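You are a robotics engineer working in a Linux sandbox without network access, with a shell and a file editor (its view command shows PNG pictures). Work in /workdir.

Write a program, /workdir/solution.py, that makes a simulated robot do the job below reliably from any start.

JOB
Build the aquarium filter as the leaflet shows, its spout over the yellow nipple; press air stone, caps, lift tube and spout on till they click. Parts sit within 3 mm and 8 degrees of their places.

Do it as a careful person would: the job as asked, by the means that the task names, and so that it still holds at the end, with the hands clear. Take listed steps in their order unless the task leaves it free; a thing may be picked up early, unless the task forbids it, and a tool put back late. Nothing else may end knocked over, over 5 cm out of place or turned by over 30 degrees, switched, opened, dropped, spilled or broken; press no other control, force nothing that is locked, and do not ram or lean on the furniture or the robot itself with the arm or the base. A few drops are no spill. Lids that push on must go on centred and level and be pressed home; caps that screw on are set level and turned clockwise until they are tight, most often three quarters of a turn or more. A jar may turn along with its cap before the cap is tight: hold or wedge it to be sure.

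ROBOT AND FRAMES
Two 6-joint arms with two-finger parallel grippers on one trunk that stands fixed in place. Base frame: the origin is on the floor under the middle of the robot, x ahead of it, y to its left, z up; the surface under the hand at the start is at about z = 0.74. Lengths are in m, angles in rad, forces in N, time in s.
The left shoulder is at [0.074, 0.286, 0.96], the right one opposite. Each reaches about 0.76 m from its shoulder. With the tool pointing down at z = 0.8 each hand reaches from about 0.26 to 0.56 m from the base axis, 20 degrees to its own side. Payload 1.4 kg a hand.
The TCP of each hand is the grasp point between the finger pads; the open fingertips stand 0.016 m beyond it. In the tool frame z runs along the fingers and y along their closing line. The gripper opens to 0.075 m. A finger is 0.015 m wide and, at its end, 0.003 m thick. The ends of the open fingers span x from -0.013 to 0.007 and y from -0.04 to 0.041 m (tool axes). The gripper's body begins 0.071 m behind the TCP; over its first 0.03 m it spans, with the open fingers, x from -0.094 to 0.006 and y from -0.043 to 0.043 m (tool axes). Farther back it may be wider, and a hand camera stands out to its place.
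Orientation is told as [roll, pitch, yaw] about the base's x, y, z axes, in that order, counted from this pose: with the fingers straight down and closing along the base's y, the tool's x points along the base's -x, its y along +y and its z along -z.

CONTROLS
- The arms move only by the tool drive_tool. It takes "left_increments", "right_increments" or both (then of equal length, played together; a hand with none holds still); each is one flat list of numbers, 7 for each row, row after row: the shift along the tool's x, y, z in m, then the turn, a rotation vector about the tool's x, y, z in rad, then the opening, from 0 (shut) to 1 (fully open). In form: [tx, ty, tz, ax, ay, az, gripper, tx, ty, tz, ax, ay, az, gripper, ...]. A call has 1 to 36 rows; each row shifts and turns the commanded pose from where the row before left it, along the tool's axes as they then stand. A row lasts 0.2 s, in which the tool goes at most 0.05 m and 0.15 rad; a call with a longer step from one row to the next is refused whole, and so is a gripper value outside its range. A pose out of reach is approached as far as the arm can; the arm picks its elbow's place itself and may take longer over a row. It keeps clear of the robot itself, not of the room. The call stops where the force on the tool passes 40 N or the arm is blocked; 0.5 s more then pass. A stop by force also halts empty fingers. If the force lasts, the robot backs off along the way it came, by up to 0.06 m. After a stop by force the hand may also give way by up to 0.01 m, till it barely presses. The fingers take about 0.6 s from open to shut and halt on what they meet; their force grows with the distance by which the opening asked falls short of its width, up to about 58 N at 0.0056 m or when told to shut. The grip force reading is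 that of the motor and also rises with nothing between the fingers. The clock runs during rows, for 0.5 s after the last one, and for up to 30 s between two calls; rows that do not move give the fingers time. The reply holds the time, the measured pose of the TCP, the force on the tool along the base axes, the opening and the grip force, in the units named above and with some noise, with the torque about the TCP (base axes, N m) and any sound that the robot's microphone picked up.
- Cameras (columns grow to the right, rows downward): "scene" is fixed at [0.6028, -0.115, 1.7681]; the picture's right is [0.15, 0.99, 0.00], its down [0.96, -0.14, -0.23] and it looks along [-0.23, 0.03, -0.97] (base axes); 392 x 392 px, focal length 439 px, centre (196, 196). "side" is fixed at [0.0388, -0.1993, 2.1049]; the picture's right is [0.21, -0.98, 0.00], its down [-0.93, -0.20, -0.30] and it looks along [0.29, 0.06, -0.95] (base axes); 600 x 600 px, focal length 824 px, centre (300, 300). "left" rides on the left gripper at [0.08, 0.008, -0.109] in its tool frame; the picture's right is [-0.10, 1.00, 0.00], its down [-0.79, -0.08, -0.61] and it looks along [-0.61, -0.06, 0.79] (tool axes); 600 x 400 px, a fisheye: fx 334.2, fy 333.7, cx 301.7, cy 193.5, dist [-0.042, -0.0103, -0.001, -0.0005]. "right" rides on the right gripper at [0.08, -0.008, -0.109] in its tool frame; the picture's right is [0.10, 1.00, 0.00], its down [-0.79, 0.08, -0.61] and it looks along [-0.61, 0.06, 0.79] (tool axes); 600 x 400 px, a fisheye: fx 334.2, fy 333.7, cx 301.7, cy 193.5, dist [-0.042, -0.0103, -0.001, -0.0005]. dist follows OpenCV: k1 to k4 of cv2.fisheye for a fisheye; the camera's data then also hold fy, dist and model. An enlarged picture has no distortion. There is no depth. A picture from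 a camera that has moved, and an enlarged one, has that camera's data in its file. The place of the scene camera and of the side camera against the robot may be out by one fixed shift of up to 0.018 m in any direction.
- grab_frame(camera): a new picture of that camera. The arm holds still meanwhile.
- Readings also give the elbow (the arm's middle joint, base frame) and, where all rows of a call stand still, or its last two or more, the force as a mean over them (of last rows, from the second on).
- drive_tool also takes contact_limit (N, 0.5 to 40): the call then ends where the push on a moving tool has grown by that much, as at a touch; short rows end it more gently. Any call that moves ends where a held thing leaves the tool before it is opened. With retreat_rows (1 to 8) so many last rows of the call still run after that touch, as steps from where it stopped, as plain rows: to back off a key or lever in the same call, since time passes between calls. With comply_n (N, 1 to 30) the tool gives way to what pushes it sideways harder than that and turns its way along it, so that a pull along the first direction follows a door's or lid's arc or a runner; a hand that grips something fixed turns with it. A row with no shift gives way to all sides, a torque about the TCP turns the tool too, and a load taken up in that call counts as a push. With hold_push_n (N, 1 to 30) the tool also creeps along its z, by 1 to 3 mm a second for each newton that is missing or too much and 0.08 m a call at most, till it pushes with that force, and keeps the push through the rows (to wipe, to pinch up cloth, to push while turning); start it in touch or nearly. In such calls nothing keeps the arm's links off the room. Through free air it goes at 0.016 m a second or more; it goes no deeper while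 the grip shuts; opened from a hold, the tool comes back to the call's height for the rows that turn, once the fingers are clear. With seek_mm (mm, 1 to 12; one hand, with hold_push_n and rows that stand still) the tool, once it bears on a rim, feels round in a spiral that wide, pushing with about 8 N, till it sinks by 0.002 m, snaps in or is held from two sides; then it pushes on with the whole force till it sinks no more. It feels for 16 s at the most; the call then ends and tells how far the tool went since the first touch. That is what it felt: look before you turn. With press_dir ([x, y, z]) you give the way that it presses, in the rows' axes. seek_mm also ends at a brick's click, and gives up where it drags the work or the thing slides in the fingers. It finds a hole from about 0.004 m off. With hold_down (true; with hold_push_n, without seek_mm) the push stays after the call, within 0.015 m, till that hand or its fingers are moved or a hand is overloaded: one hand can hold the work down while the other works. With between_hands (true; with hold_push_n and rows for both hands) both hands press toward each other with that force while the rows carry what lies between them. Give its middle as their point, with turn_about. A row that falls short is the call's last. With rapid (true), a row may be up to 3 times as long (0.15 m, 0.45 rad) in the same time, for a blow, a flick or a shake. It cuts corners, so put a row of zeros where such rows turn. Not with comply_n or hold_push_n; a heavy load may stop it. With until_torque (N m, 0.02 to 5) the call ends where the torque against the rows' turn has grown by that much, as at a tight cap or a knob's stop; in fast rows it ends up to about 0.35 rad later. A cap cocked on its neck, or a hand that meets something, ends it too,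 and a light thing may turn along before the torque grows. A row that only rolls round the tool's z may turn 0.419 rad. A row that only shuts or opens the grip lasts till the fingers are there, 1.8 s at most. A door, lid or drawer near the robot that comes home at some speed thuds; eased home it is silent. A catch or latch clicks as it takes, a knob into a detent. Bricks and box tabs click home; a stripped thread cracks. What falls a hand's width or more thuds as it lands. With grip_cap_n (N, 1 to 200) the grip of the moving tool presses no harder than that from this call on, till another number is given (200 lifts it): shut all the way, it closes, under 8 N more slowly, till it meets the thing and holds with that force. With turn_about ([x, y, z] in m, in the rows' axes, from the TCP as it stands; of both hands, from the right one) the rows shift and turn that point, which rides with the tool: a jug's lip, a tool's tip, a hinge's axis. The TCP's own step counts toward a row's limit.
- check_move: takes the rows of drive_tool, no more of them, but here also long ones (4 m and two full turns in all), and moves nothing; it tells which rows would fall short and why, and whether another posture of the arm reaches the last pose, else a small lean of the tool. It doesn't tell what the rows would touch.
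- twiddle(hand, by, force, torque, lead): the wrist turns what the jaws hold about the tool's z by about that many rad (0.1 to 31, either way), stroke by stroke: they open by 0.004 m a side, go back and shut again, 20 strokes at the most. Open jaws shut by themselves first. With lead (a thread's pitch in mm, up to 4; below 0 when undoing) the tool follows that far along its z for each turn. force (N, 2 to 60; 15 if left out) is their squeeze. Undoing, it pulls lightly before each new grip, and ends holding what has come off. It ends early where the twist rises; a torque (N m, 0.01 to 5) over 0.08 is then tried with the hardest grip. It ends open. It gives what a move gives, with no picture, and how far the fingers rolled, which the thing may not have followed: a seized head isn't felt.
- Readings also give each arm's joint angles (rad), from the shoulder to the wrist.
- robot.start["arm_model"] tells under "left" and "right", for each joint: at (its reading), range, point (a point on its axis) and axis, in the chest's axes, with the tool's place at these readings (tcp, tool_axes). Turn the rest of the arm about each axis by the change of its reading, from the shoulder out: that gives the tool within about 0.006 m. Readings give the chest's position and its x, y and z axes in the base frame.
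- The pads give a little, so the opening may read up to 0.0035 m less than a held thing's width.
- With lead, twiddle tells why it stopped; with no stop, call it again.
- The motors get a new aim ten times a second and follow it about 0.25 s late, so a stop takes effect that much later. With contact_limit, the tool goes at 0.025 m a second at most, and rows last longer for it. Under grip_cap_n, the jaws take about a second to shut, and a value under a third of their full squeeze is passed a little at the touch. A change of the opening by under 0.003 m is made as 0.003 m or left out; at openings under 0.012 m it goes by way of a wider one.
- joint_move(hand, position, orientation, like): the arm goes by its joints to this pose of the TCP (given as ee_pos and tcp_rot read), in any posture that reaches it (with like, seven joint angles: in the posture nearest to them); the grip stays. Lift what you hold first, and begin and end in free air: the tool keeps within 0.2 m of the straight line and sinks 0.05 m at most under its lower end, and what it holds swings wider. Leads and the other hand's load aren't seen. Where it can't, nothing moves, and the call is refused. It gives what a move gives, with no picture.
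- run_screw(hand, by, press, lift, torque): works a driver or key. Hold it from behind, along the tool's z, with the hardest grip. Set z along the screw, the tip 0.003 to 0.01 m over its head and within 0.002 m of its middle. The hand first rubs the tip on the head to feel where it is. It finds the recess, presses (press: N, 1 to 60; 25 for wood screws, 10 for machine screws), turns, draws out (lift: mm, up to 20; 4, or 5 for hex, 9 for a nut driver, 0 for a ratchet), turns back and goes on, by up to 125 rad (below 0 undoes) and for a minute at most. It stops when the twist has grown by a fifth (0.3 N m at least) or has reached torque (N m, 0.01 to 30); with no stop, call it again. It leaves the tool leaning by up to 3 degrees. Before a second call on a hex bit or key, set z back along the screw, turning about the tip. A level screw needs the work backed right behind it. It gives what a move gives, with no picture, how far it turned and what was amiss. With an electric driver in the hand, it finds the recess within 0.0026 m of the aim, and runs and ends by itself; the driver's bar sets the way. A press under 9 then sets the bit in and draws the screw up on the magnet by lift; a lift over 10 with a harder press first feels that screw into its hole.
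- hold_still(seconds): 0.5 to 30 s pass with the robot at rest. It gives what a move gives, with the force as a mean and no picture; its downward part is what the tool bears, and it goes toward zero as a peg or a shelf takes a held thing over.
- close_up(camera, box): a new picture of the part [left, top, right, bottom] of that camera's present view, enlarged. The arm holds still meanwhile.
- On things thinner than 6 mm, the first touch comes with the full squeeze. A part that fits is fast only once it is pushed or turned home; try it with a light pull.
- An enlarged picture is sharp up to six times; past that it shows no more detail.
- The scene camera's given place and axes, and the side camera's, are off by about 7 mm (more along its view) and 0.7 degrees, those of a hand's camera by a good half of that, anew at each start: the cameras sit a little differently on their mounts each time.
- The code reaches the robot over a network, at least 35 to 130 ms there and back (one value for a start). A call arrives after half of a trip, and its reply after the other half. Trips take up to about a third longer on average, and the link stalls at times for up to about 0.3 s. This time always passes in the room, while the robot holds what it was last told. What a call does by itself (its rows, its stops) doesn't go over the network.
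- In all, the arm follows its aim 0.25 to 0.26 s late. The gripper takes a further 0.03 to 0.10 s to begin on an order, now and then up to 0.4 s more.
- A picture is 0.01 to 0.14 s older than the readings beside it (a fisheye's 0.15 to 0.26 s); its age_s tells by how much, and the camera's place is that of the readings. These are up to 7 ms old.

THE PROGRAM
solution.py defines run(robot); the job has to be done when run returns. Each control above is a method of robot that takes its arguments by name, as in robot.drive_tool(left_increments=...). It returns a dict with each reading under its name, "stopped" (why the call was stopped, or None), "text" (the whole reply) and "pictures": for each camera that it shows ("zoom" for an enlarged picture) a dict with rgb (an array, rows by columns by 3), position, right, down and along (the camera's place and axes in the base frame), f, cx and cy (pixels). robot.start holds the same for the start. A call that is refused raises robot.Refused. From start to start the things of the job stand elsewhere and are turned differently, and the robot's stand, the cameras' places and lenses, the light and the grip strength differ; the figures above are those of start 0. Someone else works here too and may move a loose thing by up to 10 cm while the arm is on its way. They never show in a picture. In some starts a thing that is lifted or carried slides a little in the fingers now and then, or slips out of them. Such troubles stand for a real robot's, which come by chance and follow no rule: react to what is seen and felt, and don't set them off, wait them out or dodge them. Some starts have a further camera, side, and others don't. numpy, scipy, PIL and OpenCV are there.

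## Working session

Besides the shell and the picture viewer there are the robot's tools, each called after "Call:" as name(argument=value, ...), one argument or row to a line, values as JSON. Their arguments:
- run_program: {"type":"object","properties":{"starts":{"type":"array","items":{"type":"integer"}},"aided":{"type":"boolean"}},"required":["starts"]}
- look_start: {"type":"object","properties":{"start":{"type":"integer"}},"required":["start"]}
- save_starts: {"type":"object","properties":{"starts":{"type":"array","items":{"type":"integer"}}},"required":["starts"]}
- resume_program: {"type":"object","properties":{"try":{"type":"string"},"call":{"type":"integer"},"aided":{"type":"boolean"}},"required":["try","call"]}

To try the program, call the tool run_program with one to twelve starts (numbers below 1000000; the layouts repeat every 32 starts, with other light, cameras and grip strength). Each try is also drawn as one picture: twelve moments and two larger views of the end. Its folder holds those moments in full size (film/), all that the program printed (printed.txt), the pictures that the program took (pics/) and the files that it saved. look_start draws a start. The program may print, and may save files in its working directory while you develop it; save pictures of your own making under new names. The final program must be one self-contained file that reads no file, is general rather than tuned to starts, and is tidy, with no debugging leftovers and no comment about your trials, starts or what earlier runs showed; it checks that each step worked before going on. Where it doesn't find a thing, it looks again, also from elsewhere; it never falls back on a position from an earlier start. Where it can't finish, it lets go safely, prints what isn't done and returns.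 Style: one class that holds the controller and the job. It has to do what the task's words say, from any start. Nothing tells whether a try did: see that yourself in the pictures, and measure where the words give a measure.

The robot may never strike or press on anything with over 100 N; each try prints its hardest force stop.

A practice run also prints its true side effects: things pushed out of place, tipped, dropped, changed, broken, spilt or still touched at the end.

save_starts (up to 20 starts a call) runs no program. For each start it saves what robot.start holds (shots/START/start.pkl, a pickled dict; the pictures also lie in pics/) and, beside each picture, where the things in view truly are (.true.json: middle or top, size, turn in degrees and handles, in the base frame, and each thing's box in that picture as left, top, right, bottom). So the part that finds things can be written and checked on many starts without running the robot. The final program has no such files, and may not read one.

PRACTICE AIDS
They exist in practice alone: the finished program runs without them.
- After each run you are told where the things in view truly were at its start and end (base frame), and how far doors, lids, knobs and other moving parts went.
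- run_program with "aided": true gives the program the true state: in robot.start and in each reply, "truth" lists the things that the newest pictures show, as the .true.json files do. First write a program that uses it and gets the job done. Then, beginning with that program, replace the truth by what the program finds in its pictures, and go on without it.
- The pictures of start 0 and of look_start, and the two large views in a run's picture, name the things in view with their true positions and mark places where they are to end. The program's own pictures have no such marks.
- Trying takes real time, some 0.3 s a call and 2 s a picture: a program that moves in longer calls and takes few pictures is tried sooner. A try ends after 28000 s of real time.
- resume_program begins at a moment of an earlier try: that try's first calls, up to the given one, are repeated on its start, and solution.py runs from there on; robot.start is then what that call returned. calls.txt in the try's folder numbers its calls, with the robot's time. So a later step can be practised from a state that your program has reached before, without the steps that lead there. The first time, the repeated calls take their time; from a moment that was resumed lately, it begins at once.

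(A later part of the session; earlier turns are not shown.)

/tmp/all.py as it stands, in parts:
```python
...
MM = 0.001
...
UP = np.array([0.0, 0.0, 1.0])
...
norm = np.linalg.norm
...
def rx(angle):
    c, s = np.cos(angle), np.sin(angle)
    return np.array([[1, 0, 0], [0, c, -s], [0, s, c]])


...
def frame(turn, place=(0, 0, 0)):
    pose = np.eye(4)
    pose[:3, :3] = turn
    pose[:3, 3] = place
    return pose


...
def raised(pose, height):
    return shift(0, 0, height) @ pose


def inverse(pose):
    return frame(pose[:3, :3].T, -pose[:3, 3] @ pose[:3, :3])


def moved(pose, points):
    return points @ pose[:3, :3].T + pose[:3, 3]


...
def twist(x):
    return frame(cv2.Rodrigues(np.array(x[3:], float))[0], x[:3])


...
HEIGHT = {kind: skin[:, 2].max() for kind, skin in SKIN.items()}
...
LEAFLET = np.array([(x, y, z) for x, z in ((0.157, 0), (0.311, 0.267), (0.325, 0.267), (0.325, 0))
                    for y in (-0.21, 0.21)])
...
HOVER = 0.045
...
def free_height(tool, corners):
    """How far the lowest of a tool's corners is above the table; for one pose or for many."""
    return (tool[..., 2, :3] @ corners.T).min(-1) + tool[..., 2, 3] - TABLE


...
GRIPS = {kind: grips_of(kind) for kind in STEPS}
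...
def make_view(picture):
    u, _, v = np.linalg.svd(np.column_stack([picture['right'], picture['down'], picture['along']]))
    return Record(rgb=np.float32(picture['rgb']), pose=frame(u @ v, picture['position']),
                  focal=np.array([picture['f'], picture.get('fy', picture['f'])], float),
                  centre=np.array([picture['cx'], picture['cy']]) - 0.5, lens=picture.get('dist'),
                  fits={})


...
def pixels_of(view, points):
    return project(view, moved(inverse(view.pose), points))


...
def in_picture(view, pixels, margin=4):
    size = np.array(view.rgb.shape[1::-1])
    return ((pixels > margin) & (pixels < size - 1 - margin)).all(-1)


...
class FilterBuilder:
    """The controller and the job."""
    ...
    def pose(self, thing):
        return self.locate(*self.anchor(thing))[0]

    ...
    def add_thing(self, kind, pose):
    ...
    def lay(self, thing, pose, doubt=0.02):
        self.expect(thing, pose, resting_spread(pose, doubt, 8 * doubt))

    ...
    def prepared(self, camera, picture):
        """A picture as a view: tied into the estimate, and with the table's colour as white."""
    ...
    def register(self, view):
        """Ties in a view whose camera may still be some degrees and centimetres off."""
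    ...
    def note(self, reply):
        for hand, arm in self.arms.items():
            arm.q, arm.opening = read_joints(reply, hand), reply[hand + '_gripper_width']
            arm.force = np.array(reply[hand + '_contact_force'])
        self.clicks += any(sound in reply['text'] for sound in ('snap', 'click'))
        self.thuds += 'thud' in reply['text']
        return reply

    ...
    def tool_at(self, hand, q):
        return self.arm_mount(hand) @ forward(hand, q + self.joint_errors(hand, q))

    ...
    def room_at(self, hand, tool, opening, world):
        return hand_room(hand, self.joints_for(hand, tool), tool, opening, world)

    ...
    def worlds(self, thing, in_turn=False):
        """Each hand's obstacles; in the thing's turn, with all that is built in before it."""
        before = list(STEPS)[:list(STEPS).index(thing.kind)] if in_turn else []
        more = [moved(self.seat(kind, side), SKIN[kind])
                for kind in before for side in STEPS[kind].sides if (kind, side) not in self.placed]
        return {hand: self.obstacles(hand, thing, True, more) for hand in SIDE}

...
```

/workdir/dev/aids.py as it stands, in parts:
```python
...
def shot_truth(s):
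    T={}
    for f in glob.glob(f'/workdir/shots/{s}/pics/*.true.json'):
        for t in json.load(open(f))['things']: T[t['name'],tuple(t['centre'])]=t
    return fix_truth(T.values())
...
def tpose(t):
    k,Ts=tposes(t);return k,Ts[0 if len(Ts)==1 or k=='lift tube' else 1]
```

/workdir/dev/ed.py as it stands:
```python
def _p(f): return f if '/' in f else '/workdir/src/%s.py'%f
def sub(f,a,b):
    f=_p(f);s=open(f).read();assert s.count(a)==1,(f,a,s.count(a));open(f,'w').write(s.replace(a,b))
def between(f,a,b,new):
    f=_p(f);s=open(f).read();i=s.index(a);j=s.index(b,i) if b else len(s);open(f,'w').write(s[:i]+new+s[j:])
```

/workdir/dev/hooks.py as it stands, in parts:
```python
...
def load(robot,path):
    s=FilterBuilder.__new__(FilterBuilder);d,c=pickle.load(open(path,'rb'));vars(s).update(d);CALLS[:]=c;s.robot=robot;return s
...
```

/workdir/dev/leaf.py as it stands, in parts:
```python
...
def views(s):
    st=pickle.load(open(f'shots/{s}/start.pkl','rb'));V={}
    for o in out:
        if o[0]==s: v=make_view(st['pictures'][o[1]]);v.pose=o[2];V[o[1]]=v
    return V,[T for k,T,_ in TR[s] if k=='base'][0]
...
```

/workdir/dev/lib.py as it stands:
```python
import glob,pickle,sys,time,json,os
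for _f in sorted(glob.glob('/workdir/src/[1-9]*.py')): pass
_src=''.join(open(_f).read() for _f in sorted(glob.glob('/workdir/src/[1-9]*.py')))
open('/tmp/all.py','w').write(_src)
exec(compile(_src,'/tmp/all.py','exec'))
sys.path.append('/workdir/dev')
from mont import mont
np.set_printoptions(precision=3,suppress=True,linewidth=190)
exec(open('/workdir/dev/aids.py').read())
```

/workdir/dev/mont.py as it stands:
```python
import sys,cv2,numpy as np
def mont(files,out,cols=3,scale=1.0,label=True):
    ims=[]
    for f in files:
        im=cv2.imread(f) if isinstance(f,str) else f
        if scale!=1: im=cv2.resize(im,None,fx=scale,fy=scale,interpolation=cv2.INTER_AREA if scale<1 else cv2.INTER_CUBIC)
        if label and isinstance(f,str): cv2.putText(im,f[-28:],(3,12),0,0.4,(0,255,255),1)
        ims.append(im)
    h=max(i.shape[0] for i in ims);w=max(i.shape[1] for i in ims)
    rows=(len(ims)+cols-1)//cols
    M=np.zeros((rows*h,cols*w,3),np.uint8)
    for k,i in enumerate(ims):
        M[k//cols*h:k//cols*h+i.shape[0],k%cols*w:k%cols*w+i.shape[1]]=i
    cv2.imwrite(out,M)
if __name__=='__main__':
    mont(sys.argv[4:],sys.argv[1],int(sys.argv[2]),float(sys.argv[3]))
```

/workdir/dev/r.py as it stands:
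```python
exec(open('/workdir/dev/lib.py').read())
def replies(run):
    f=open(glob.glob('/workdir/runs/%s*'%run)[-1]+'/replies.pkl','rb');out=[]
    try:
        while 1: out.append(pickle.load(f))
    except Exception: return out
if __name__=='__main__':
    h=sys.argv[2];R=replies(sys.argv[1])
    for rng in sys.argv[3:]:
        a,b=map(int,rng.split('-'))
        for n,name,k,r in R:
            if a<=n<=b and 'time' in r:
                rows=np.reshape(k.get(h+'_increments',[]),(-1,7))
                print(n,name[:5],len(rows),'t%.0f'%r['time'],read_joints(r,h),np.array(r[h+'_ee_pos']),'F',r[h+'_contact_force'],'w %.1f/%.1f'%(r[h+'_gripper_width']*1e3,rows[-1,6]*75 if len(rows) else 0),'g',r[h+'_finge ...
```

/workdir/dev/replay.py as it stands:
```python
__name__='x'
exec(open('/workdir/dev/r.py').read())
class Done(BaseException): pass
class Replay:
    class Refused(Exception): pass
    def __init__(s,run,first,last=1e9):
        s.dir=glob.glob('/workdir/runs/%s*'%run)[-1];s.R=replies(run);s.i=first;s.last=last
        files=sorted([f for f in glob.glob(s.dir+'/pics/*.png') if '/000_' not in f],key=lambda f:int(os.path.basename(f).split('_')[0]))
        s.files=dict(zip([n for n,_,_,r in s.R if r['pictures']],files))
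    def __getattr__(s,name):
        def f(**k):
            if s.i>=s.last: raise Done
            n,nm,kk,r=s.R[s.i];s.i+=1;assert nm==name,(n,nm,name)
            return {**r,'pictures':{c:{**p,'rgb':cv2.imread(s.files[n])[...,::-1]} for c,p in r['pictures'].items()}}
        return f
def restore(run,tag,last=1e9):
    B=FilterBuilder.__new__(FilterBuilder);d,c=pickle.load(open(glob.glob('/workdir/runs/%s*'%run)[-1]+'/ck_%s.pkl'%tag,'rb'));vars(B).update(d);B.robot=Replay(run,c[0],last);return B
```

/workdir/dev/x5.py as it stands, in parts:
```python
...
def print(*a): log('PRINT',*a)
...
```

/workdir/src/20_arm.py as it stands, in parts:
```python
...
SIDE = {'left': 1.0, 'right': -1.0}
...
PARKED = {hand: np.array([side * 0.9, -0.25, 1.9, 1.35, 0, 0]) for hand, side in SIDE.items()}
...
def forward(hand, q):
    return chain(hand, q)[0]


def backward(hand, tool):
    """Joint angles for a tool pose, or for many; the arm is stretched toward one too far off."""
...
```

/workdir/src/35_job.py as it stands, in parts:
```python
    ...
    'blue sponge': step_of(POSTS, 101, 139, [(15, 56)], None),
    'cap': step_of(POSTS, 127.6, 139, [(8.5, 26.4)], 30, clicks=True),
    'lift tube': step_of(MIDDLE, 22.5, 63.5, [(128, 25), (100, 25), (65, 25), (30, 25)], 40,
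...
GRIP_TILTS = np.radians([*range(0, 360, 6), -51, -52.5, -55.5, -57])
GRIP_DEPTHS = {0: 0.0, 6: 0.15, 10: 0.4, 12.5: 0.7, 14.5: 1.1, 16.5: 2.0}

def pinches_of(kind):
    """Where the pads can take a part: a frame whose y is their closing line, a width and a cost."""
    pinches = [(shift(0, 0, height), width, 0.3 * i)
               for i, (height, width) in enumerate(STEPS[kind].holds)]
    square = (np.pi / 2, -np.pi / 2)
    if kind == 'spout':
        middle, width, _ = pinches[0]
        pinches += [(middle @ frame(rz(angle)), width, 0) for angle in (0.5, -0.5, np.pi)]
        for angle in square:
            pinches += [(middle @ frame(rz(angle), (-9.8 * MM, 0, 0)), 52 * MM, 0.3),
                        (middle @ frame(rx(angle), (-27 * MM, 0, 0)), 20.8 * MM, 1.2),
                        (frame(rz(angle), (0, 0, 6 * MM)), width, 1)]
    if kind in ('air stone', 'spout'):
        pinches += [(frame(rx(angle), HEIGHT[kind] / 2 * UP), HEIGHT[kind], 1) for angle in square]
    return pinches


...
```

View /workdir/pics/v.jpg

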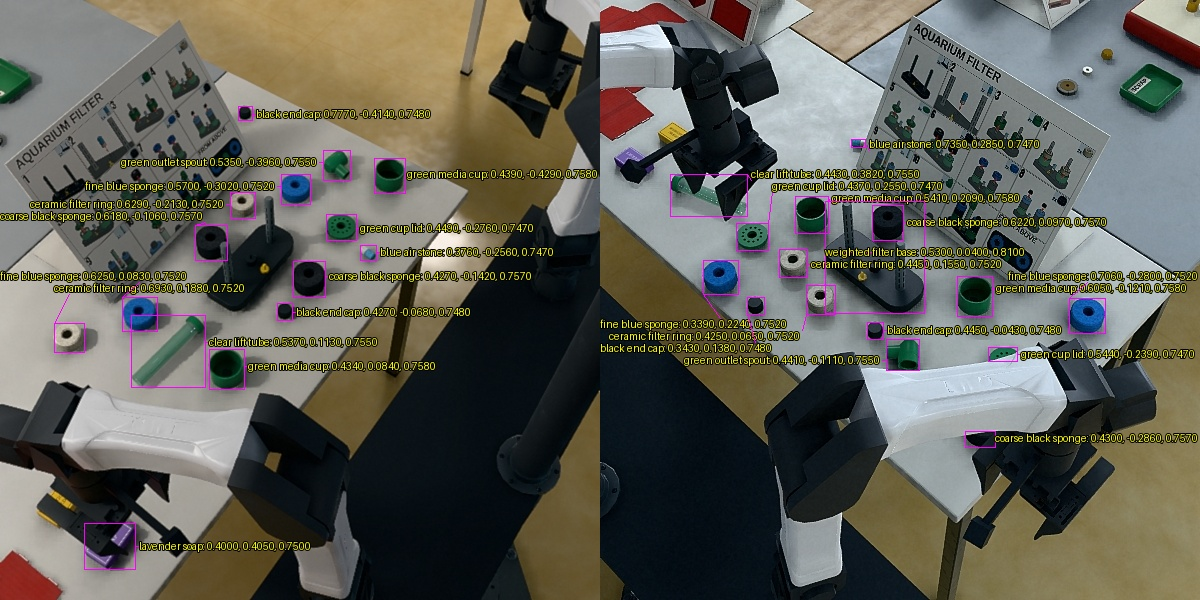

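```bash
cd /workdir; cat > /tmp/e.py <<'E'
exec(open('/workdir/dev/ed.py').read())
sub('35_job','''    return pinches
''','''    if kind == 'air stone':
        pinches += [(frame(rx(0.8 * angle), HEIGHT[kind] / 2 * UP), 30.9 * MM, 4) for angle in square]
    return pinches
''')
sub('35_job','[(8.5, 26.4)]','[(8.5, 26.4), (13, 26.2)]')
sub('35_job','16.5: 2.0}','16.5: 2.0, 19.5: 5.0}')
E
python3 /tmp/e.py; (python3 dev/t_plan.py 14 4 & python3 dev/t_plan.py 15 26; wait)
```

```text
14 48s air  6.8r(0,0>0) 3.4l(24,0>66) P34/18 | cap FAIL[[0.0, 0.0], [0.78, -0.41]] P34/18 | lift 2.3l(32,0>60) P34/30 | spou 4.2r(31,10>60) P34/23
15 62s air  FAIL[[-0.57, 0.82], [0.74, 0.27]] P34/23 | lift 2.2l(32,0>60) P34/30 | spou 5.1r(16,0>90) P33/30
4 67s EARLY spout inf 8.7r(34,0>34) | air  3.3r(42,0>48) P34/12 | cap 4.9r(56,0>56) P34/23 | lift 4.5l(2,0>90) P34/23 | spou 4.6r(31,10>60) P34/23
26 56s air  4.7l(24,0>66) P32/30 | cap 3.7r(54,0>54) P26/36 | lift 3.7l(2,0>90) P27/36 | spou 8.7l(20,0>20) 5.0r(52,0>90) P27/36
```

```bash
cd /workdir; cat > dev/t_far.py <<'E'
exec(open('/workdir/dev/lib.py').read())
def setup(s):
    B=FilterBuilder(Record(start=pickle.load(open(f'/workdir/shots/{s}/start.pkl','rb'))))
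    for h in SIDE: B.arms[h].q=PARKED[h]
    for t in shot_truth(s):
        k,T=tpose(t)
        if k=='air stone': T[2,3]=.747
        th=B.add_thing(k,T)
    return B
if __name__=='__main__':
  for s,kind,hand in ((14,'cap','right'),(15,'air stone','left')):
    B=setup(s);th=max((t for t in B.things if t.kind==kind),key=lambda t:B.pose(t)[0,3]);W=B.worlds(th)[hand];L=[]
    for g in GRIPS[kind]:
        for T in B.pose(th)@g.poses:
            q=backward(hand,T);short=norm(forward(hand,q)[:3,3]-T[:3,3]);fh=free_height(T,g.corners)
            if fh>-.003 and short<.012 and abs(T[2,1])<.7 and abs(q[5])<2: L.append((short-q[2]/100,'short %.1f q2 %.2f fh %.1f tilt %.1f lean %.2f w %.1f c %.1f room %.1f %.1f'%(short*1e3,q[2],fh*1e3,np.degrees(np.arccos(-T[2,2])),T[2,1],g.width*1e3,g.cost,B.room_at(hand,T,g.width+.01,W)*1e3,B.room_at(hand,raised(T,HOVER),g.width+.01,W)*1e3),q))
    for l in sorted(L,key=lambda l:l[0])[:10]: print(s,*l[1:])
E
python3 dev/t_far.py; grep -n "leaflet" src/50*.py src/57*.py
```

```text
14 short 0.0 q2 0.43 fh 4.8 tilt 57.0 lean 0.00 w 26.2 c 5.3 room 21.6 25.9 [-0.135  1.533  0.431  0.187  0.107  0.07 ]
14 short 0.0 q2 0.42 fh 0.3 tilt 57.0 lean 0.00 w 26.4 c 5.0 room 21.6 25.7 [-0.135  1.547  0.42   0.184  0.107  0.07 ]
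14 short 0.0 q2 0.37 fh 4.8 tilt 57.0 lean 0.00 w 26.2 c 5.3 room 30.0 30.0 [-0.192  1.563  0.368  0.225 -0.161 -0.106]
14 short 0.0 q2 0.35 fh 0.3 tilt 57.0 lean 0.00 w 26.4 c 5.0 room 30.0 30.0 [-0.192  1.58   0.35   0.225 -0.161 -0.106]
14 short 0.2 q2 0.24 fh 3.2 tilt 57.0 lean 0.00 w 26.2 c 2.3 room 21.6 25.9 [-0.135  1.629  0.24   0.281  0.106  0.069]
14 short 0.5 q2 0.24 fh -1.3 tilt 57.0 lean 0.00 w 26.4 c 2.0 room 21.6 25.7 [-0.135  1.638  0.24   0.273  0.106  0.069]
14 short 1.5 q2 0.24 fh 3.2 tilt 57.0 lean 0.00 w 26.2 c 2.3 room 30.0 30.0 [-0.192  1.628  0.24   0.287 -0.16  -0.105]
14 short 1.8 q2 0.24 fh -1.3 tilt 57.0 lean 0.00 w 26.4 c 2.0 room 30.0 30.0 [-0.192  1.637  0.24   0.278 -0.16  -0.105]
14 short 2.0 q2 0.24 fh 2.1 tilt 57.0 lean 0.00 w 26.2 c 1.4 room 21.6 25.9 [-0.136  1.631  0.24   0.279  0.106  0.069]
14 short 2.1 q2 0.24 fh 9.3 tilt 55.5 lean 0.00 w 26.2 c 5.3 room 21.7 26.7 [-0.135  1.616  0.24   0.321  0.104  0.072]
15 short 0.0 q2 1.10 fh -0.5 tilt 55.7 lean -0.15 w 30.9 c 9.0 room -10.0 -3.2 [-0.067  1.215  1.099 -0.124 -0.244 -0.359]
15 short 0.0 q2 1.08 fh -2.2 tilt 55.7 lean -0.15 w 30.9 c 6.0 room -11.0 -3.3 [-0.065  1.23   1.075 -0.115 -0.243 -0.358]
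15 short 0.0 q2 1.05 fh -1.8 tilt 53.5 lean -0.22 w 30.9 c 9.0 room -9.8 -1.3 [-0.055  1.223  1.054 -0.051 -0.219 -0.441]
15 short 0.0 q2 1.00 fh -0.9 tilt 56.4 lean 0.08 w 30.9 c 9.0 room -11.1 -5.2 [-0.117  1.264  0.995 -0.046 -0.393 -0.182]
15 short 0.0 q2 0.99 fh -2.8 tilt 51.0 lean -0.27 w 30.9 c 9.0 room -8.9 -2.2 [-0.048  1.24   0.989  0.04  -0.21  -0.524]
15 short 0.0 q2 0.99 fh 3.8 tilt 54.0 lean 0.00 w 30.9 c 9.0 room -12.8 -3.7 [-0.093  1.254  0.985 -0.003 -0.312 -0.237]
15 short 0.0 q2 0.97 fh -2.5 tilt 56.4 lean 0.08 w 30.9 c 6.0 room -11.1 -5.8 [-0.115  1.279  0.971 -0.038 -0.391 -0.181]
15 short 0.0 q2 0.96 fh 1.9 tilt 51.8 lean -0.08 w 30.9 c 9.0 room -11.5 -3.0 [-0.071  1.254  0.96   0.047 -0.246 -0.3  ]
15 short 0.0 q2 0.96 fh 2.0 tilt 54.0 lean 0.00 w 30.9 c 6.0 room -13.5 -4.4 [-0.091  1.27   0.96   0.006 -0.311 -0.235]
15 short 0.0 q2 0.94 fh 0.9 tilt 54.0 lean 0.00 w 30.9 c 5.1 room -14.0 -4.8 [-0.09   1.28   0.943  0.013 -0.31  -0.235]
src/50_estimate.py:17:        self.base, self.leaflet = Record(kind='base'), None
src/50_estimate.py:128:        if thing is self.base and not self.leaflet:
src/50_estimate.py:132:            self.leaflet = Record(planes=hull_planes(corners) - (0, 0, 0, 3 * MM),
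src/57_find.py:96:            if self.leaflet and view.link.index[0] in self.registered:
```

```bash
cd /workdir; sed -n 1,40p src/50_estimate.py; sed -n 95,153p src/50_estimate.py; cat > /tmp/a.py <<'E'
__name__='x'
exec(open('/workdir/dev/t_far.py').read())
B=setup(15);print(B.pose(B.base));th=[t for t in B.things if t.kind=='air stone'][0];print(inverse(B.pose(B.base))@B.pose(th))
for t in json.load(open('/workdir/shots/15/pics/000_side.true.json')) if os.path.exists('/workdir/shots/15/pics/000_side.true.json') else []:
    print(t) if not any(k in str(t) for k in ('sponge','cup','cap','ring')) else 0
E
python3 /tmp/a.py | cut -c1-250; ls shots/15 shots/15/pics
```

```text
class FilterBuilder:
    """The controller and the job."""

    def __init__(self, robot):
        self.robot = robot
        self.values, self.sightings = np.zeros(0), []
        self.prior = self.posterior = Record(values=self.values, weight=np.zeros((0, 0)))
        self.errors = {
            camera: self.unknown(np.diag((ARM_SPREAD if camera in SIDE else CAMERA_SPREAD) ** -2))
            for camera in {*robot.start['pictures'], *SIDE}}
        self.fixed_cameras = sorted(set(self.errors) - set(SIDE))
        self.arms = {hand: Record(aim=read_joints(robot.start, hand), order=WIDEST, slack=None,
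                                  heading=np.zeros(6), push=0.0,
                                  lag=np.array([FRICTION_LAG, -FRICTION_LAG])) for hand in SIDE}
        self.cameras, self.registered = {}, set()
        self.things, self.placed, self.mishaps = [], {}, []
        self.base, self.leaflet = Record(kind='base'), None
        self.clicks = self.thuds = 0
        self.note(robot.start)

    # ------------------------------------------------------------ the estimate

    def unknown(self, weight):
        """Adds unknowns that are expected to be zero with this weight; returns their index."""
        zeros = np.zeros(len(weight))
        self.values = np.append(self.values, zeros)
        self.prior, self.posterior = (
            Record(values=np.append(known.values, zeros), weight=block_diag(known.weight, weight),
                   factor=None) for known in (self.prior, self.posterior))
        return np.arange(len(self.values) - len(weight), len(self.values))

    def arm_mount(self, hand):
        return shift(*ROOT[hand]) @ twist(self.values[self.errors[hand][:6]]) @ shift(*-ROOT[hand])

    def stance(self, hand):
        """What decides an arm's true pose just now."""
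        arm = self.arms[hand]
        if arm.slack is None:
            arm.slack = self.unknown(np.eye(6) / (0.0012 + 0.01 * max(1 - arm.q[2], 0)) ** 2)
        causes = error_causes(hand, arm.q, arm.heading, arm.push)
                np.add.at(normal, np.ix_(index, index), weight * slope.T @ slope)
                np.add.at(right, index, weight * slope.T @ miss)
            factor = cho_factor(normal, check_finite=False)
            self.values = self.values + cho_solve(factor, right, check_finite=False)
            self.posterior = Record(values=self.values, weight=normal, factor=factor)

    def sum_up(self):
        """Folds the sightings so far into the prior, which keeps the solving quick."""
        self.prior, self.sightings = self.posterior, []

    def tool(self, hand):
        return self.true_tool(self.stance(hand))[0]

    def anchor(self, thing):
        if thing.hand:
            return thing.link, self.stance(thing.hand)
        return thing.link, self.base.link if thing.built else None

    def pose(self, thing):
        return self.locate(*self.anchor(thing))[0]

    def expect(self, thing, pose, spread, hand=None, built=False):
        """From now on the thing is near this pose; in a hand, the spread is in the tool's axes."""
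        if hand or built:
            pose = inverse(self.tool(hand) if hand else self.pose(self.base)) @ pose
        weight = tether(pose, spread, np.zeros(3) if hand else None)
        thing.link = Record(pose=pose, index=self.unknown(weight))
        thing.hand, thing.built = hand, built

    def add_thing(self, kind, pose):
        thing = self.base if kind == 'base' else Record(kind=kind)
        self.lay(thing, pose)
        self.things.append(thing)
        if thing is self.base and not self.leaflet:
            corners = moved(pose, LEAFLET)
            face = np.linspace(np.linspace(*corners[:2], 30), np.linspace(*corners[2:4], 30), 40)
            foot = np.linspace(corners[:2], corners[6:], 20)
            self.leaflet = Record(planes=hull_planes(corners) - (0, 0, 0, 3 * MM),
                                  points=np.vstack([*face, *foot]))
        return thing

    def lay(self, thing, pose, doubt=0.02):
        self.expect(thing, pose, resting_spread(pose, doubt, 8 * doubt))

    def skin(self, thing):
        return moved(self.pose(thing), SKIN[thing.kind])

    def others(self, thing):
        return [other for other in self.things if other is not thing]

    def loose(self):
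        return [thing for thing in self.others(self.base) if not thing.built]

    def assembly(self):
        return [thing for thing in self.things if thing.built or thing is self.base]

    def held(self, hand):
        return next((thing for thing in self.things if thing.hand == hand), None)

[[1.   0.   0.   0.53]
 [0.   1.   0.   0.04]
 [0.   0.   1.   0.74]
 [0.   0.   0.   1.  ]]
[[ 0.     0.819 -0.574  0.213]
 [-0.     0.574  0.819  0.233]
 [ 1.     0.     0.     0.007]
 [ 0.     0.     0.     1.   ]]
time_s
things
shots/15:
pics
start.pkl

shots/15/pics:
000_left.json
000_left.png
000_left.true.json
000_right.json
000_right.png
000_right.true.json
000_scene.json
000_scene.png
000_scene.true.json
000_side.json
000_side.png
000_side.true.json
```

```bash
cd /workdir; cat src/57_find.py; cat > /tmp/a.py <<'E'
__name__='x'
exec(open('/workdir/dev/t_far.py').read())
print([round(np.degrees(np.arctan2(T[1,0],T[0,0])),1) for s in range(32) for k,T in map(tpose,shot_truth(s)) if k=='base'])
ims=[]
for s in (15,14):
  B=setup(s);st=pickle.load(open(f'/workdir/shots/{s}/start.pkl','rb'))
  for c in ('scene','side'):
    v=make_view(st['pictures'][c]);px=pixels_of(v,moved(B.pose(B.base),LEAFLET));im=st['pictures'][c]['rgb'][...,::-1].astype(np.uint8)
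    lo=np.maximum(px.min(0)-15,0).astype(int);n=int(np.ptp(px,axis=0).max()+30);im=np.pad(im,((0,200),(0,200),(0,0)))[lo[1]:lo[1]+n,lo[0]:lo[0]+n];z=600/n;im=cv2.resize(im,(600,600),interpolation=cv2.INTER_CUBIC)
    for p in px: cv2.circle(im,tuple(((p-lo+.5)*z).astype(int).tolist()),3,(0,0,255),-1)
    for t in B.things: cv2.circle(im,tuple(((pixels_of(v,moved(B.pose(t),HEIGHT[t.kind]*UP[None]))[0]-lo+.5)*z).astype(int).tolist()),2,(255,0,255),-1)
    ims.append(im)
cv2.imwrite('/workdir/pics/v.jpg',np.vstack([np.hstack(ims[:2]),np.hstack(ims[2:])]))
E
python3 /tmp/a.py | sed 's/np.float64//g'
```

```text
    # ------------------------------------------------------------ finding the parts

    def missing(self):
        return [kind for kind in SHAPES if sum(thing.kind == kind for thing in self.things)
                < (len(STEPS[kind].sides) if kind in STEPS else 1)]

    def vacant(self, kind, spot):
        radius = SHAPES[kind][-1].profile[:, 0].max()
        return all(norm(self.skin(thing) - spot, axis=1).min() > 0.8 * radius for thing in self.things)

    def bare_pixels(self, view):
        """Which pixels of a view show none of the known things."""
        bare = np.ones(view.rgb.shape[:2], np.float32)
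        for thing in self.things:
            for body in SHAPES[thing.kind]:
                pixels = pixels_of(view, moved(self.pose(thing), surface([body], 0.01)))
                cv2.fillConvexPoly(bare, cv2.convexHull(np.int32(pixels.round())), 0)
        return bare

    def candidate(self, views, kind, pose):
        """Fits a part that seems to rest at a pose to the first view, and rates it in all."""
        fits = []
        for view in views:
            pose = fits[0].pose if fits else pose
            hold = tether(pose, resting_spread(pose, MM if fits else 2 * MM, 0.05),
                          moved(pose, middle_of(SHAPES[kind][-1])))
            fit = self.fit(view, Record(kind=kind, hand=None), pose, np.linalg.inv(hold))
            fits += [fit] if fit else []
        return Record(kind=kind, pose=fits[0].pose if fits else pose, rating=mean_rating(fits))

    def candidates(self, views, kind, lead):
        """The poses at which a part of this kind may be, as its lead-th sharpest view has it."""
        spots, found = colour_spots(views, kind)[:60], []
        shown = np.transpose([self.in_sight(view, spots) for view in views])
        spots = [(spot, list(itertools.compress(views, seen))) for spot, seen in zip(spots, shown)
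                 if seen.sum() > lead and self.vacant(kind, spot)]
        for spot, showing in spots[:7]:
            showing.sort(key=lambda view: norm(view.pose[:3, 3] - spot) / view.focal[0])
            for pose, likelihood in likely_poses(showing[lead], kind, spot):
                found.append(self.candidate(showing[lead:lead + 5], kind, pose))
                found[-1].rating *= likelihood
        return found

    def discover(self, views, lead=0):
        """Adds the missing parts that the views show, the plainest first."""
        count, kinds = len(self.things), self.missing()
        for view in views:
            view.bare = self.bare_pixels(view)
        found = [one for kind in (['base'] if 'base' in kinds else kinds)
                 for one in self.candidates(views, kind, lead) if one.rating > GOOD_RATING]
        for one in sorted(found, key=lambda one: -one.rating):
            middle = moved(one.pose, middle_of(SHAPES[one.kind][-1]))
            if one.kind in self.missing() and self.vacant(one.kind, middle):
                self.add_thing(one.kind, one.pose)
        lead += count == len(self.things)
        if self.missing() and lead < min(len(views), 3):
            self.discover(views, lead)

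    def account(self, views):
        """Drops the things that the views don't bear out, and adds those that they show."""
        self.review(views)
        for thing in self.loose():
            fits = fits_of(views, [thing])
            if fits and mean_rating(fits) < GOOD_RATING:
                self.forget(thing)
        if self.missing():
            self.discover(views)
            self.review(views)

    def find_filter(self, view):
        """Finds the base with all that is built on it, after it has been shifted."""
        pose = self.pose(self.base)
        edges = moved_edges(inverse(pose), self.all_edges(view, self.assembly()))
        grids = np.array([nudged(pose @ frame(rz(angle)), np.eye(3)[:2], (30, 30), 4 * MM)
                          for angle in np.linspace(-1.4, 1.4, 29)])
        scores = np.array([outline_scores(view, poses, edges, 4 * MM) for poses in grids])
        self.lay(self.base, grids.reshape(-1, 4, 4)[scores.argmax()], 5 * MM)
        self.review([view, view])

    def review(self, views):
        for view in views:
            self.aim_view(view)
            self.observe(view, self.things)

    def forget(self, thing):
        self.things = self.others(thing)
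        self.placed = {seat: other for seat, other in self.placed.items() if other is not thing}

    def take_stock(self, thorough):
        """Looks over the table with the fixed cameras and, if need be, with the hands' cameras."""
        for hand in SIDE:
            self.park(hand)
        views = [self.mosaic(camera) for camera in self.fixed_cameras]
        for view in views:
            if self.leaflet and view.link.index[0] in self.registered:
                self.review([view])
            else:
                self.register(view)
                self.registered.add(view.link.index[0])
            if support(view, *self.assembly()) < POOR_MATCH:
                self.find_filter(view)
        if not thorough:
            self.account(views)
        if thorough or self.missing():
            self.account(views + self.survey('left') + self.survey('right'))
        self.sum_up()
[(0.0), (0.0), (0.0), (0.0), (0.0), (0.0), (0.0), (0.0), (0.0), (0.0), (0.0), (0.0), (0.0), (0.0), (0.0), (0.0), (0.0), (0.0), (0.0), (0.0), (0.0), (0.0), (0.0), (0.0), (0.0), (0.0), (0.0), (0.0), (0.0), (0.0), (0.0), (0.0)]
```

View /workdir/pics/v.jpg

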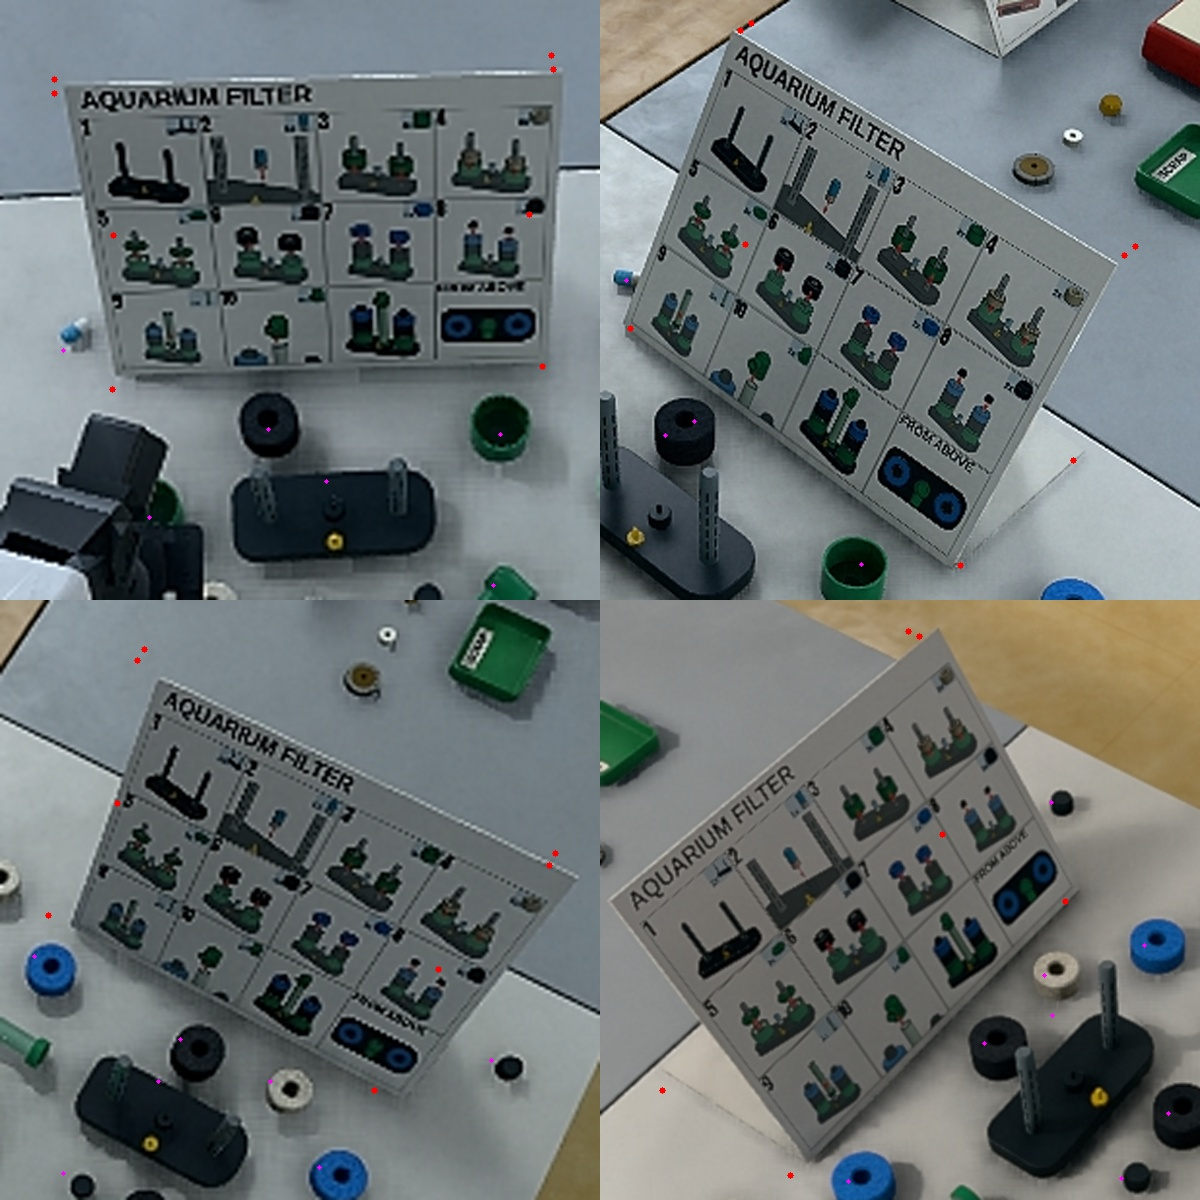

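```bash
cd /workdir; cat > /tmp/a.py <<'E'
exec(open('/workdir/dev/replay.py').read())
out=[]
for run in ('023_start74','023_start75','023_start76','023_start77','023_start80','023_start81'):
  B=restore(run,'airs0');f=open(B.robot.dir+'/views.pkl','rb');P=B.pose(B.base);got=0
  while got<2:
    try: cam,pic,arms=pickle.load(f)
    except EOFError: break
    pic['rgb']=cv2.imdecode(pic['rgb'],1);v=make_view(pic)
    if cam in SIDE:
        v.pose=B.tool_at(cam,arms[cam][0])@B.cameras[cam].mount@twist(B.values[B.errors[cam][-6:]])
    else: continue
    # rectify the face plane
    s,y=np.meshgrid(np.arange(.10,-.03,-.0005),np.arange(.24,-.24,-.0005),indexing='ij')
    pts=np.stack([.157+.5*s,y,.866*s],-1).reshape(-1,3);px=pixels_of(v,moved(P,pts))
    if in_picture(v,px,0).mean()>.93:
        im=cv2.remap(np.uint8(pic['rgb'])[...,::-1],np.float32(px).reshape(*s.shape,2),None,cv2.INTER_CUBIC)
        for c in (60,900): im[:,c]=(0,0,255)
        im[200]=(0,0,255)
        if im.mean()>95: out.append(np.hstack([im[:,:180],im[:,-180:]]));got+=1;print(run,cam,moved(inverse(P),v.pose[:3,3]))
out=out[:12]+[0*out[0]]*(-len(out[:12])%4)
cv2.imwrite('/workdir/pics/v.jpg',np.vstack([np.hstack(out[i:i+4]) for i in range(0,len(out),4)]))
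E
python3 /tmp/a.py
```

```text
023_start74 right [-0.136 -0.274  0.299]
023_start74 right [-0.185  0.015  0.325]
023_start75 left [-0.128  0.33   0.299]
023_start75 left [-0.174  0.049  0.325]
023_start76 left [-0.139  0.338  0.305]
023_start76 left [-0.087  0.305  0.308]
023_start77 left [-0.267  0.263  0.381]
023_start77 left [-0.141  0.34   0.297]
023_start80 left [-0.193  0.331  0.307]
023_start80 left [-0.142  0.3    0.306]
023_start81 left [-0.156  0.329  0.304]
023_start81 left [-0.105  0.3    0.312]
```

View /workdir/pics/v.jpg

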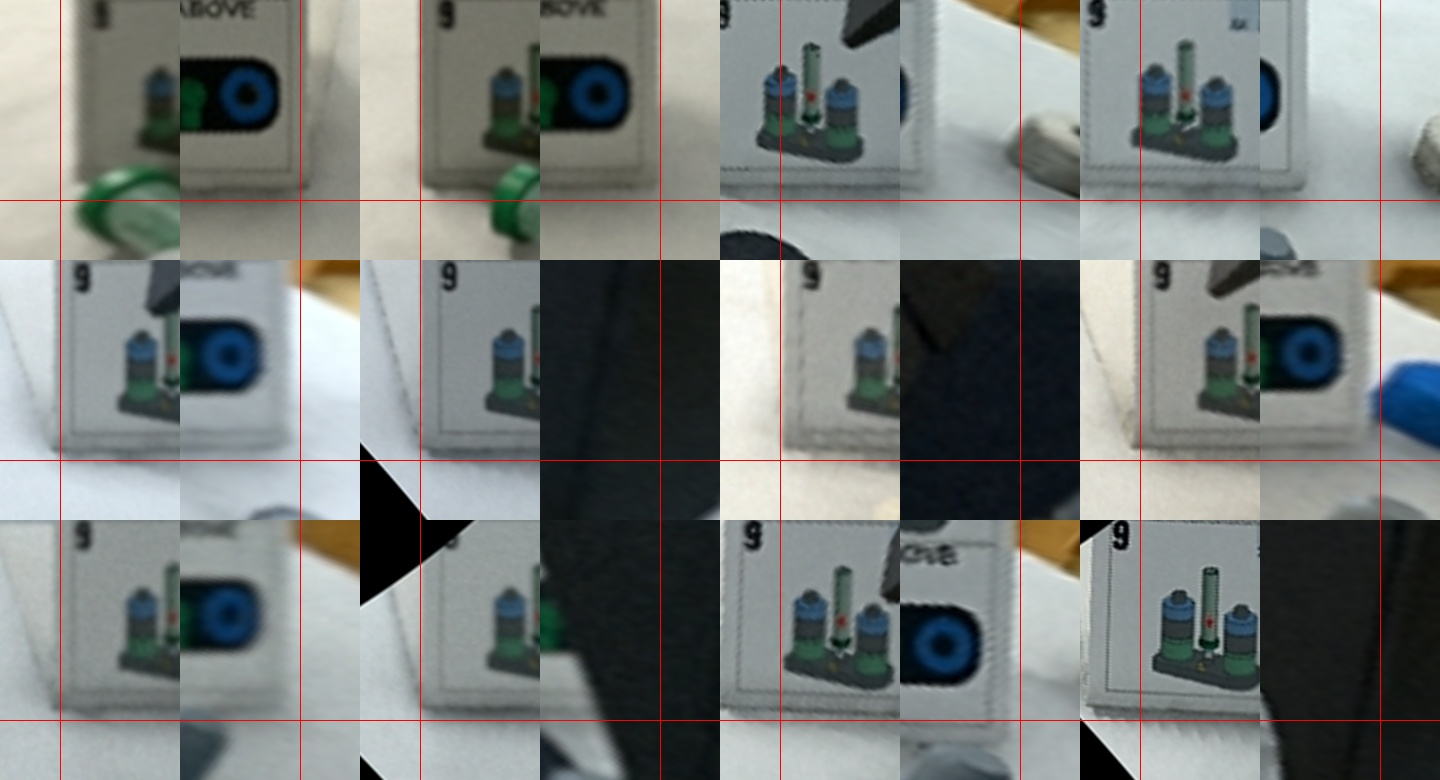

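```bash
cd /workdir; cat src/40_vision.py | sed -n 1,135p; cat > dev/t_leaf0.py <<'E'
__name__='x'
exec(open('/workdir/dev/t_far.py').read())
out=[];V={}
for s in range(32):
    B=setup(s);st=B.robot.start
    for t in B.things: B.lay(t,B.pose(t),.0003)
    V[s]=[]
    for c in B.fixed_cameras:
        B.note(st);v=B.prepared(c,st['pictures'][c]);B.register(v);V[s].append((c,v.pose))
        if c!='scene': continue
        a,y=np.meshgrid(np.arange(.36,-.05,-.002),np.arange(.28,-.28,-.002),indexing='ij')
        px=pixels_of(v,moved(B.pose(B.base),np.stack([.157+.5*a,y,.866*a],-1).reshape(-1,3)))
        im=cv2.remap(np.uint8(st['pictures'][c]['rgb'])[...,::-1],np.float32(px).reshape(*a.shape,2),None,cv2.INTER_CUBIC)
        for k in (35,245): im[::4,k]=(0,0,255)
        for k in (26,180): im[k,::4]=(0,0,255)
        cv2.putText(im,str(s),(2,14),0,.5,(255,0,255),1);out.append(im)
pickle.dump(V,open('/workdir/dev/fixedposes.pkl','wb'))
out+=[0*out[0]]*4
cv2.imwrite('/workdir/pics/v.jpg',np.vstack([np.hstack(out[i:i+6]) for i in range(0,36,6)]))
E
python3 dev/t_leaf0.py
```

```text
# ---------------------------------------------------------------- pictures

# Each colour's range of log(green / red), log(blue / green) and brightness, with the table as
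# white, and how softly each of the three ends.
PALETTE = np.float32([
    [(0.28, -0.62, -9.0), (9.0, -0.09, 9.0), (0.14, 0.07, 1.0)],
    [(0.30, 0.35, -9.0), (9.0, 9.0, 9.0), (0.15, 0.10, 1.0)],
    [(-0.14, -0.20, -9.0), (0.38, 0.24, 0.45), (0.10, 0.08, 0.25)],
    [(-0.35, -9.0, 0.25), (-0.05, -0.70, 9.0), (0.06, 0.30, 0.10)],
    [(-0.12, -0.28, 0.30), (0.00, -0.025, 9.0), (0.04, 0.03, 0.20)],
    [(0.15, 0.10, 0.30), (1.10, 0.36, 9.0), (0.12, 0.08, 0.15)],
    [(-0.08, -0.07, 0.40), (0.10, 0.07, 9.0), (0.06, 0.05, 0.20)],
    [(0.09, -0.20, 0.42), (0.40, -0.015, 9.0), (0.06, 0.04, 0.20)],
    [(-0.05, -0.08, -9.0), (0.50, 0.22, 0.60), (0.08, 0.06, 0.25)]])
GOOD_MATCH, FAIR_MATCH, POOR_MATCH, NO_MATCH = 0.47, 0.36, 0.27, 0.15
GOOD_RATING = 0.22
CELL = 3 * MM
GROUND = np.stack(np.broadcast_arrays(np.arange(0.15, 0.9, CELL)[:, None],
                                      np.arange(-0.62, 0.62, CELL), TABLE), -1)


def make_view(picture):
    u, _, v = np.linalg.svd(np.column_stack([picture['right'], picture['down'], picture['along']]))
    return Record(rgb=np.float32(picture['rgb']), pose=frame(u @ v, picture['position']),
                  focal=np.array([picture['f'], picture.get('fy', picture['f'])], float),
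                  centre=np.array([picture['cx'], picture['cy']]) - 0.5, lens=picture.get('dist'),
                  fits={})


def bent(lens, angle):
    s = angle * angle
    return angle * (1 + s * (lens[0] + s * (lens[1] + s * (lens[2] + s * lens[3]))))


def project(view, points):
    """Pixels of points that are given in the camera's frame."""
    if view.lens is None:
        return points[..., :2] / np.maximum(points[..., 2:], MM) * view.focal + view.centre
    radius = norm(points[..., :2], axis=-1, keepdims=True) + 1e-12
    angle = np.minimum(np.arctan2(radius, points[..., 2:]), 1.5)
    return points[..., :2] * bent(view.lens, angle) / radius * view.focal + view.centre


def pixels_of(view, points):
    return project(view, moved(inverse(view.pose), points))


def ground_point(view, pixels, height):
    """Where the rays of pixels come down to a height over the table."""
    flat = (pixels - view.centre) / view.focal
    radius = norm(flat, axis=-1, keepdims=True) + 1e-12
    angles = np.linspace(0, 1.5, 200)
    angle = (np.arctan(radius) if view.lens is None
             else np.interp(radius, bent(view.lens, angles), angles))
    ray = np.concatenate([flat / radius * np.sin(angle), np.cos(angle)], -1) @ view.pose[:3, :3].T
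    drop = np.minimum(ray[..., 2:], -0.01)
    return view.pose[:3, 3] + ray * (TABLE + height - view.pose[2, 3]) / drop


def in_picture(view, pixels, margin=4):
    size = np.array(view.rgb.shape[1::-1])
    return ((pixels > margin) & (pixels < size - 1 - margin)).all(-1)


def sample(image, pixels):
    return cv2.remap(image, np.float32(pixels), None, cv2.INTER_LINEAR,
                     borderMode=cv2.BORDER_REPLICATE)


def edge_lines(view, seen, edges):
    """Pixels and outward normals of edge points, for their part's pose in the camera's frame."""
    points = moved(seen, edges['at'])
    pixels = project(view, points)
    along, out = (project(view, points + 1e-4 * edges[field] @ seen[:3, :3].T) - pixels
                  for field in ('along', 'out'))
    normals = along[:, ::-1] * (1, -1) / (norm(along, axis=1)[:, None] + 1e-12)
    return pixels, normals * np.where((normals * out).sum(1) < 0, -1, 1)[:, None]


def cross_sections(image, pixels, normals, reach):
    """The colours along each normal, from -reach to reach pixels."""
    lines = pixels[:, None] + np.arange(-reach, reach + 1.0)[:, None] * normals[:, None]
    aside = (normals[:, ::-1] * (1.2, -1.2))[:, None]
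    return (sample(image, lines - aside) + sample(image, lines) + sample(image, lines + aside)) / 3


def table_colour(view):
    """The commonest pale colour where the table should be."""
    pixels = pixels_of(view, GROUND[40:160:2, 90:-90:2])
    colours = sample(view.rgb, pixels)[in_picture(view, pixels)] + 1
    pale = colours[colours.min(1) > 0.68 * colours.max(1)]
    pale = pale[pale.mean(1) > 0.65 * np.percentile(pale.mean(1), 90)]
    return np.median(pale, 0) - 1


def colour_traits(rgb):
    soft = cv2.GaussianBlur(rgb, (0, 0), 0.9)
    red, green, blue = cv2.split(soft + 0.1)
    return cv2.merge([np.log(green / red), np.log(blue / green), soft.max(2)])


def likeness(traits, colours):
    """How well traits suit colours, from 0 to 1."""
    low, high, soft = np.moveaxis(PALETTE[colours], -2, 0)
    inside = np.minimum(traits - low, high - traits) / soft
    least = np.minimum(np.minimum(inside[..., 0], inside[..., 1]), inside[..., 2])
    return np.clip(least + 0.5, 0, 1)


def outline_scores(view, poses, edges, gap, most=90):
    """How well the picture shows the outline at each of the poses, to within the gap."""
    edges = edges[edges['outline']]
    edges = edges[::len(edges) // most + 1]
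    seen = np.float32(inverse(view.pose) @ poses)
    inner, outer = (project(view, np.float32(edges['at'] + side * gap * edges['out'])
                            @ seen[:, :3, :3].transpose(0, 2, 1) + seen[:, None, :3, 3])
                    for side in (-1, 1))
    contrast = np.minimum(norm(sample(view.rgb, inner) - sample(view.rgb, outer), axis=2) / 0.3, 1)
    within, beyond = (likeness(sample(view.traits, pixels), edges['colour'])
                      for pixels in (inner, outer))
    return ((0.1 + 0.9 * within) * contrast * (1 - 0.6 * beyond)).mean(1)


def nearest_edges(view, edges, pixels, normals, width):
    """For each edge point: how far off the picture's edge is, how clear, and its colour's fit."""
    reach = int(2 * width + 3)
    colours = cross_sections(view.rgb, pixels, normals, reach)
    change = norm(gaussian_filter1d(colours, 0.9, axis=1, order=1, mode='nearest'), axis=2)
    before, here, after = change[:, :-2], change[:, 1:-1], change[:, 2:]
    peak = (here > before) & (here >= after)
    offset = np.arange(1 - reach, reach) + np.where(
        peak, (before - after) / (2 * (before - 2 * here + after) - 1e-9), 0)
    grain = 0.012 + 0.02 * colours[:, 1:-1].mean(2)
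    clear = peak * (here ** 2 / (here ** 2 + grain ** 2)) ** 2 * np.exp(-(offset / width) ** 2 / 2)
    inner = pixels[:, None] + (offset[..., None] - 2.2) * normals[:, None]
```

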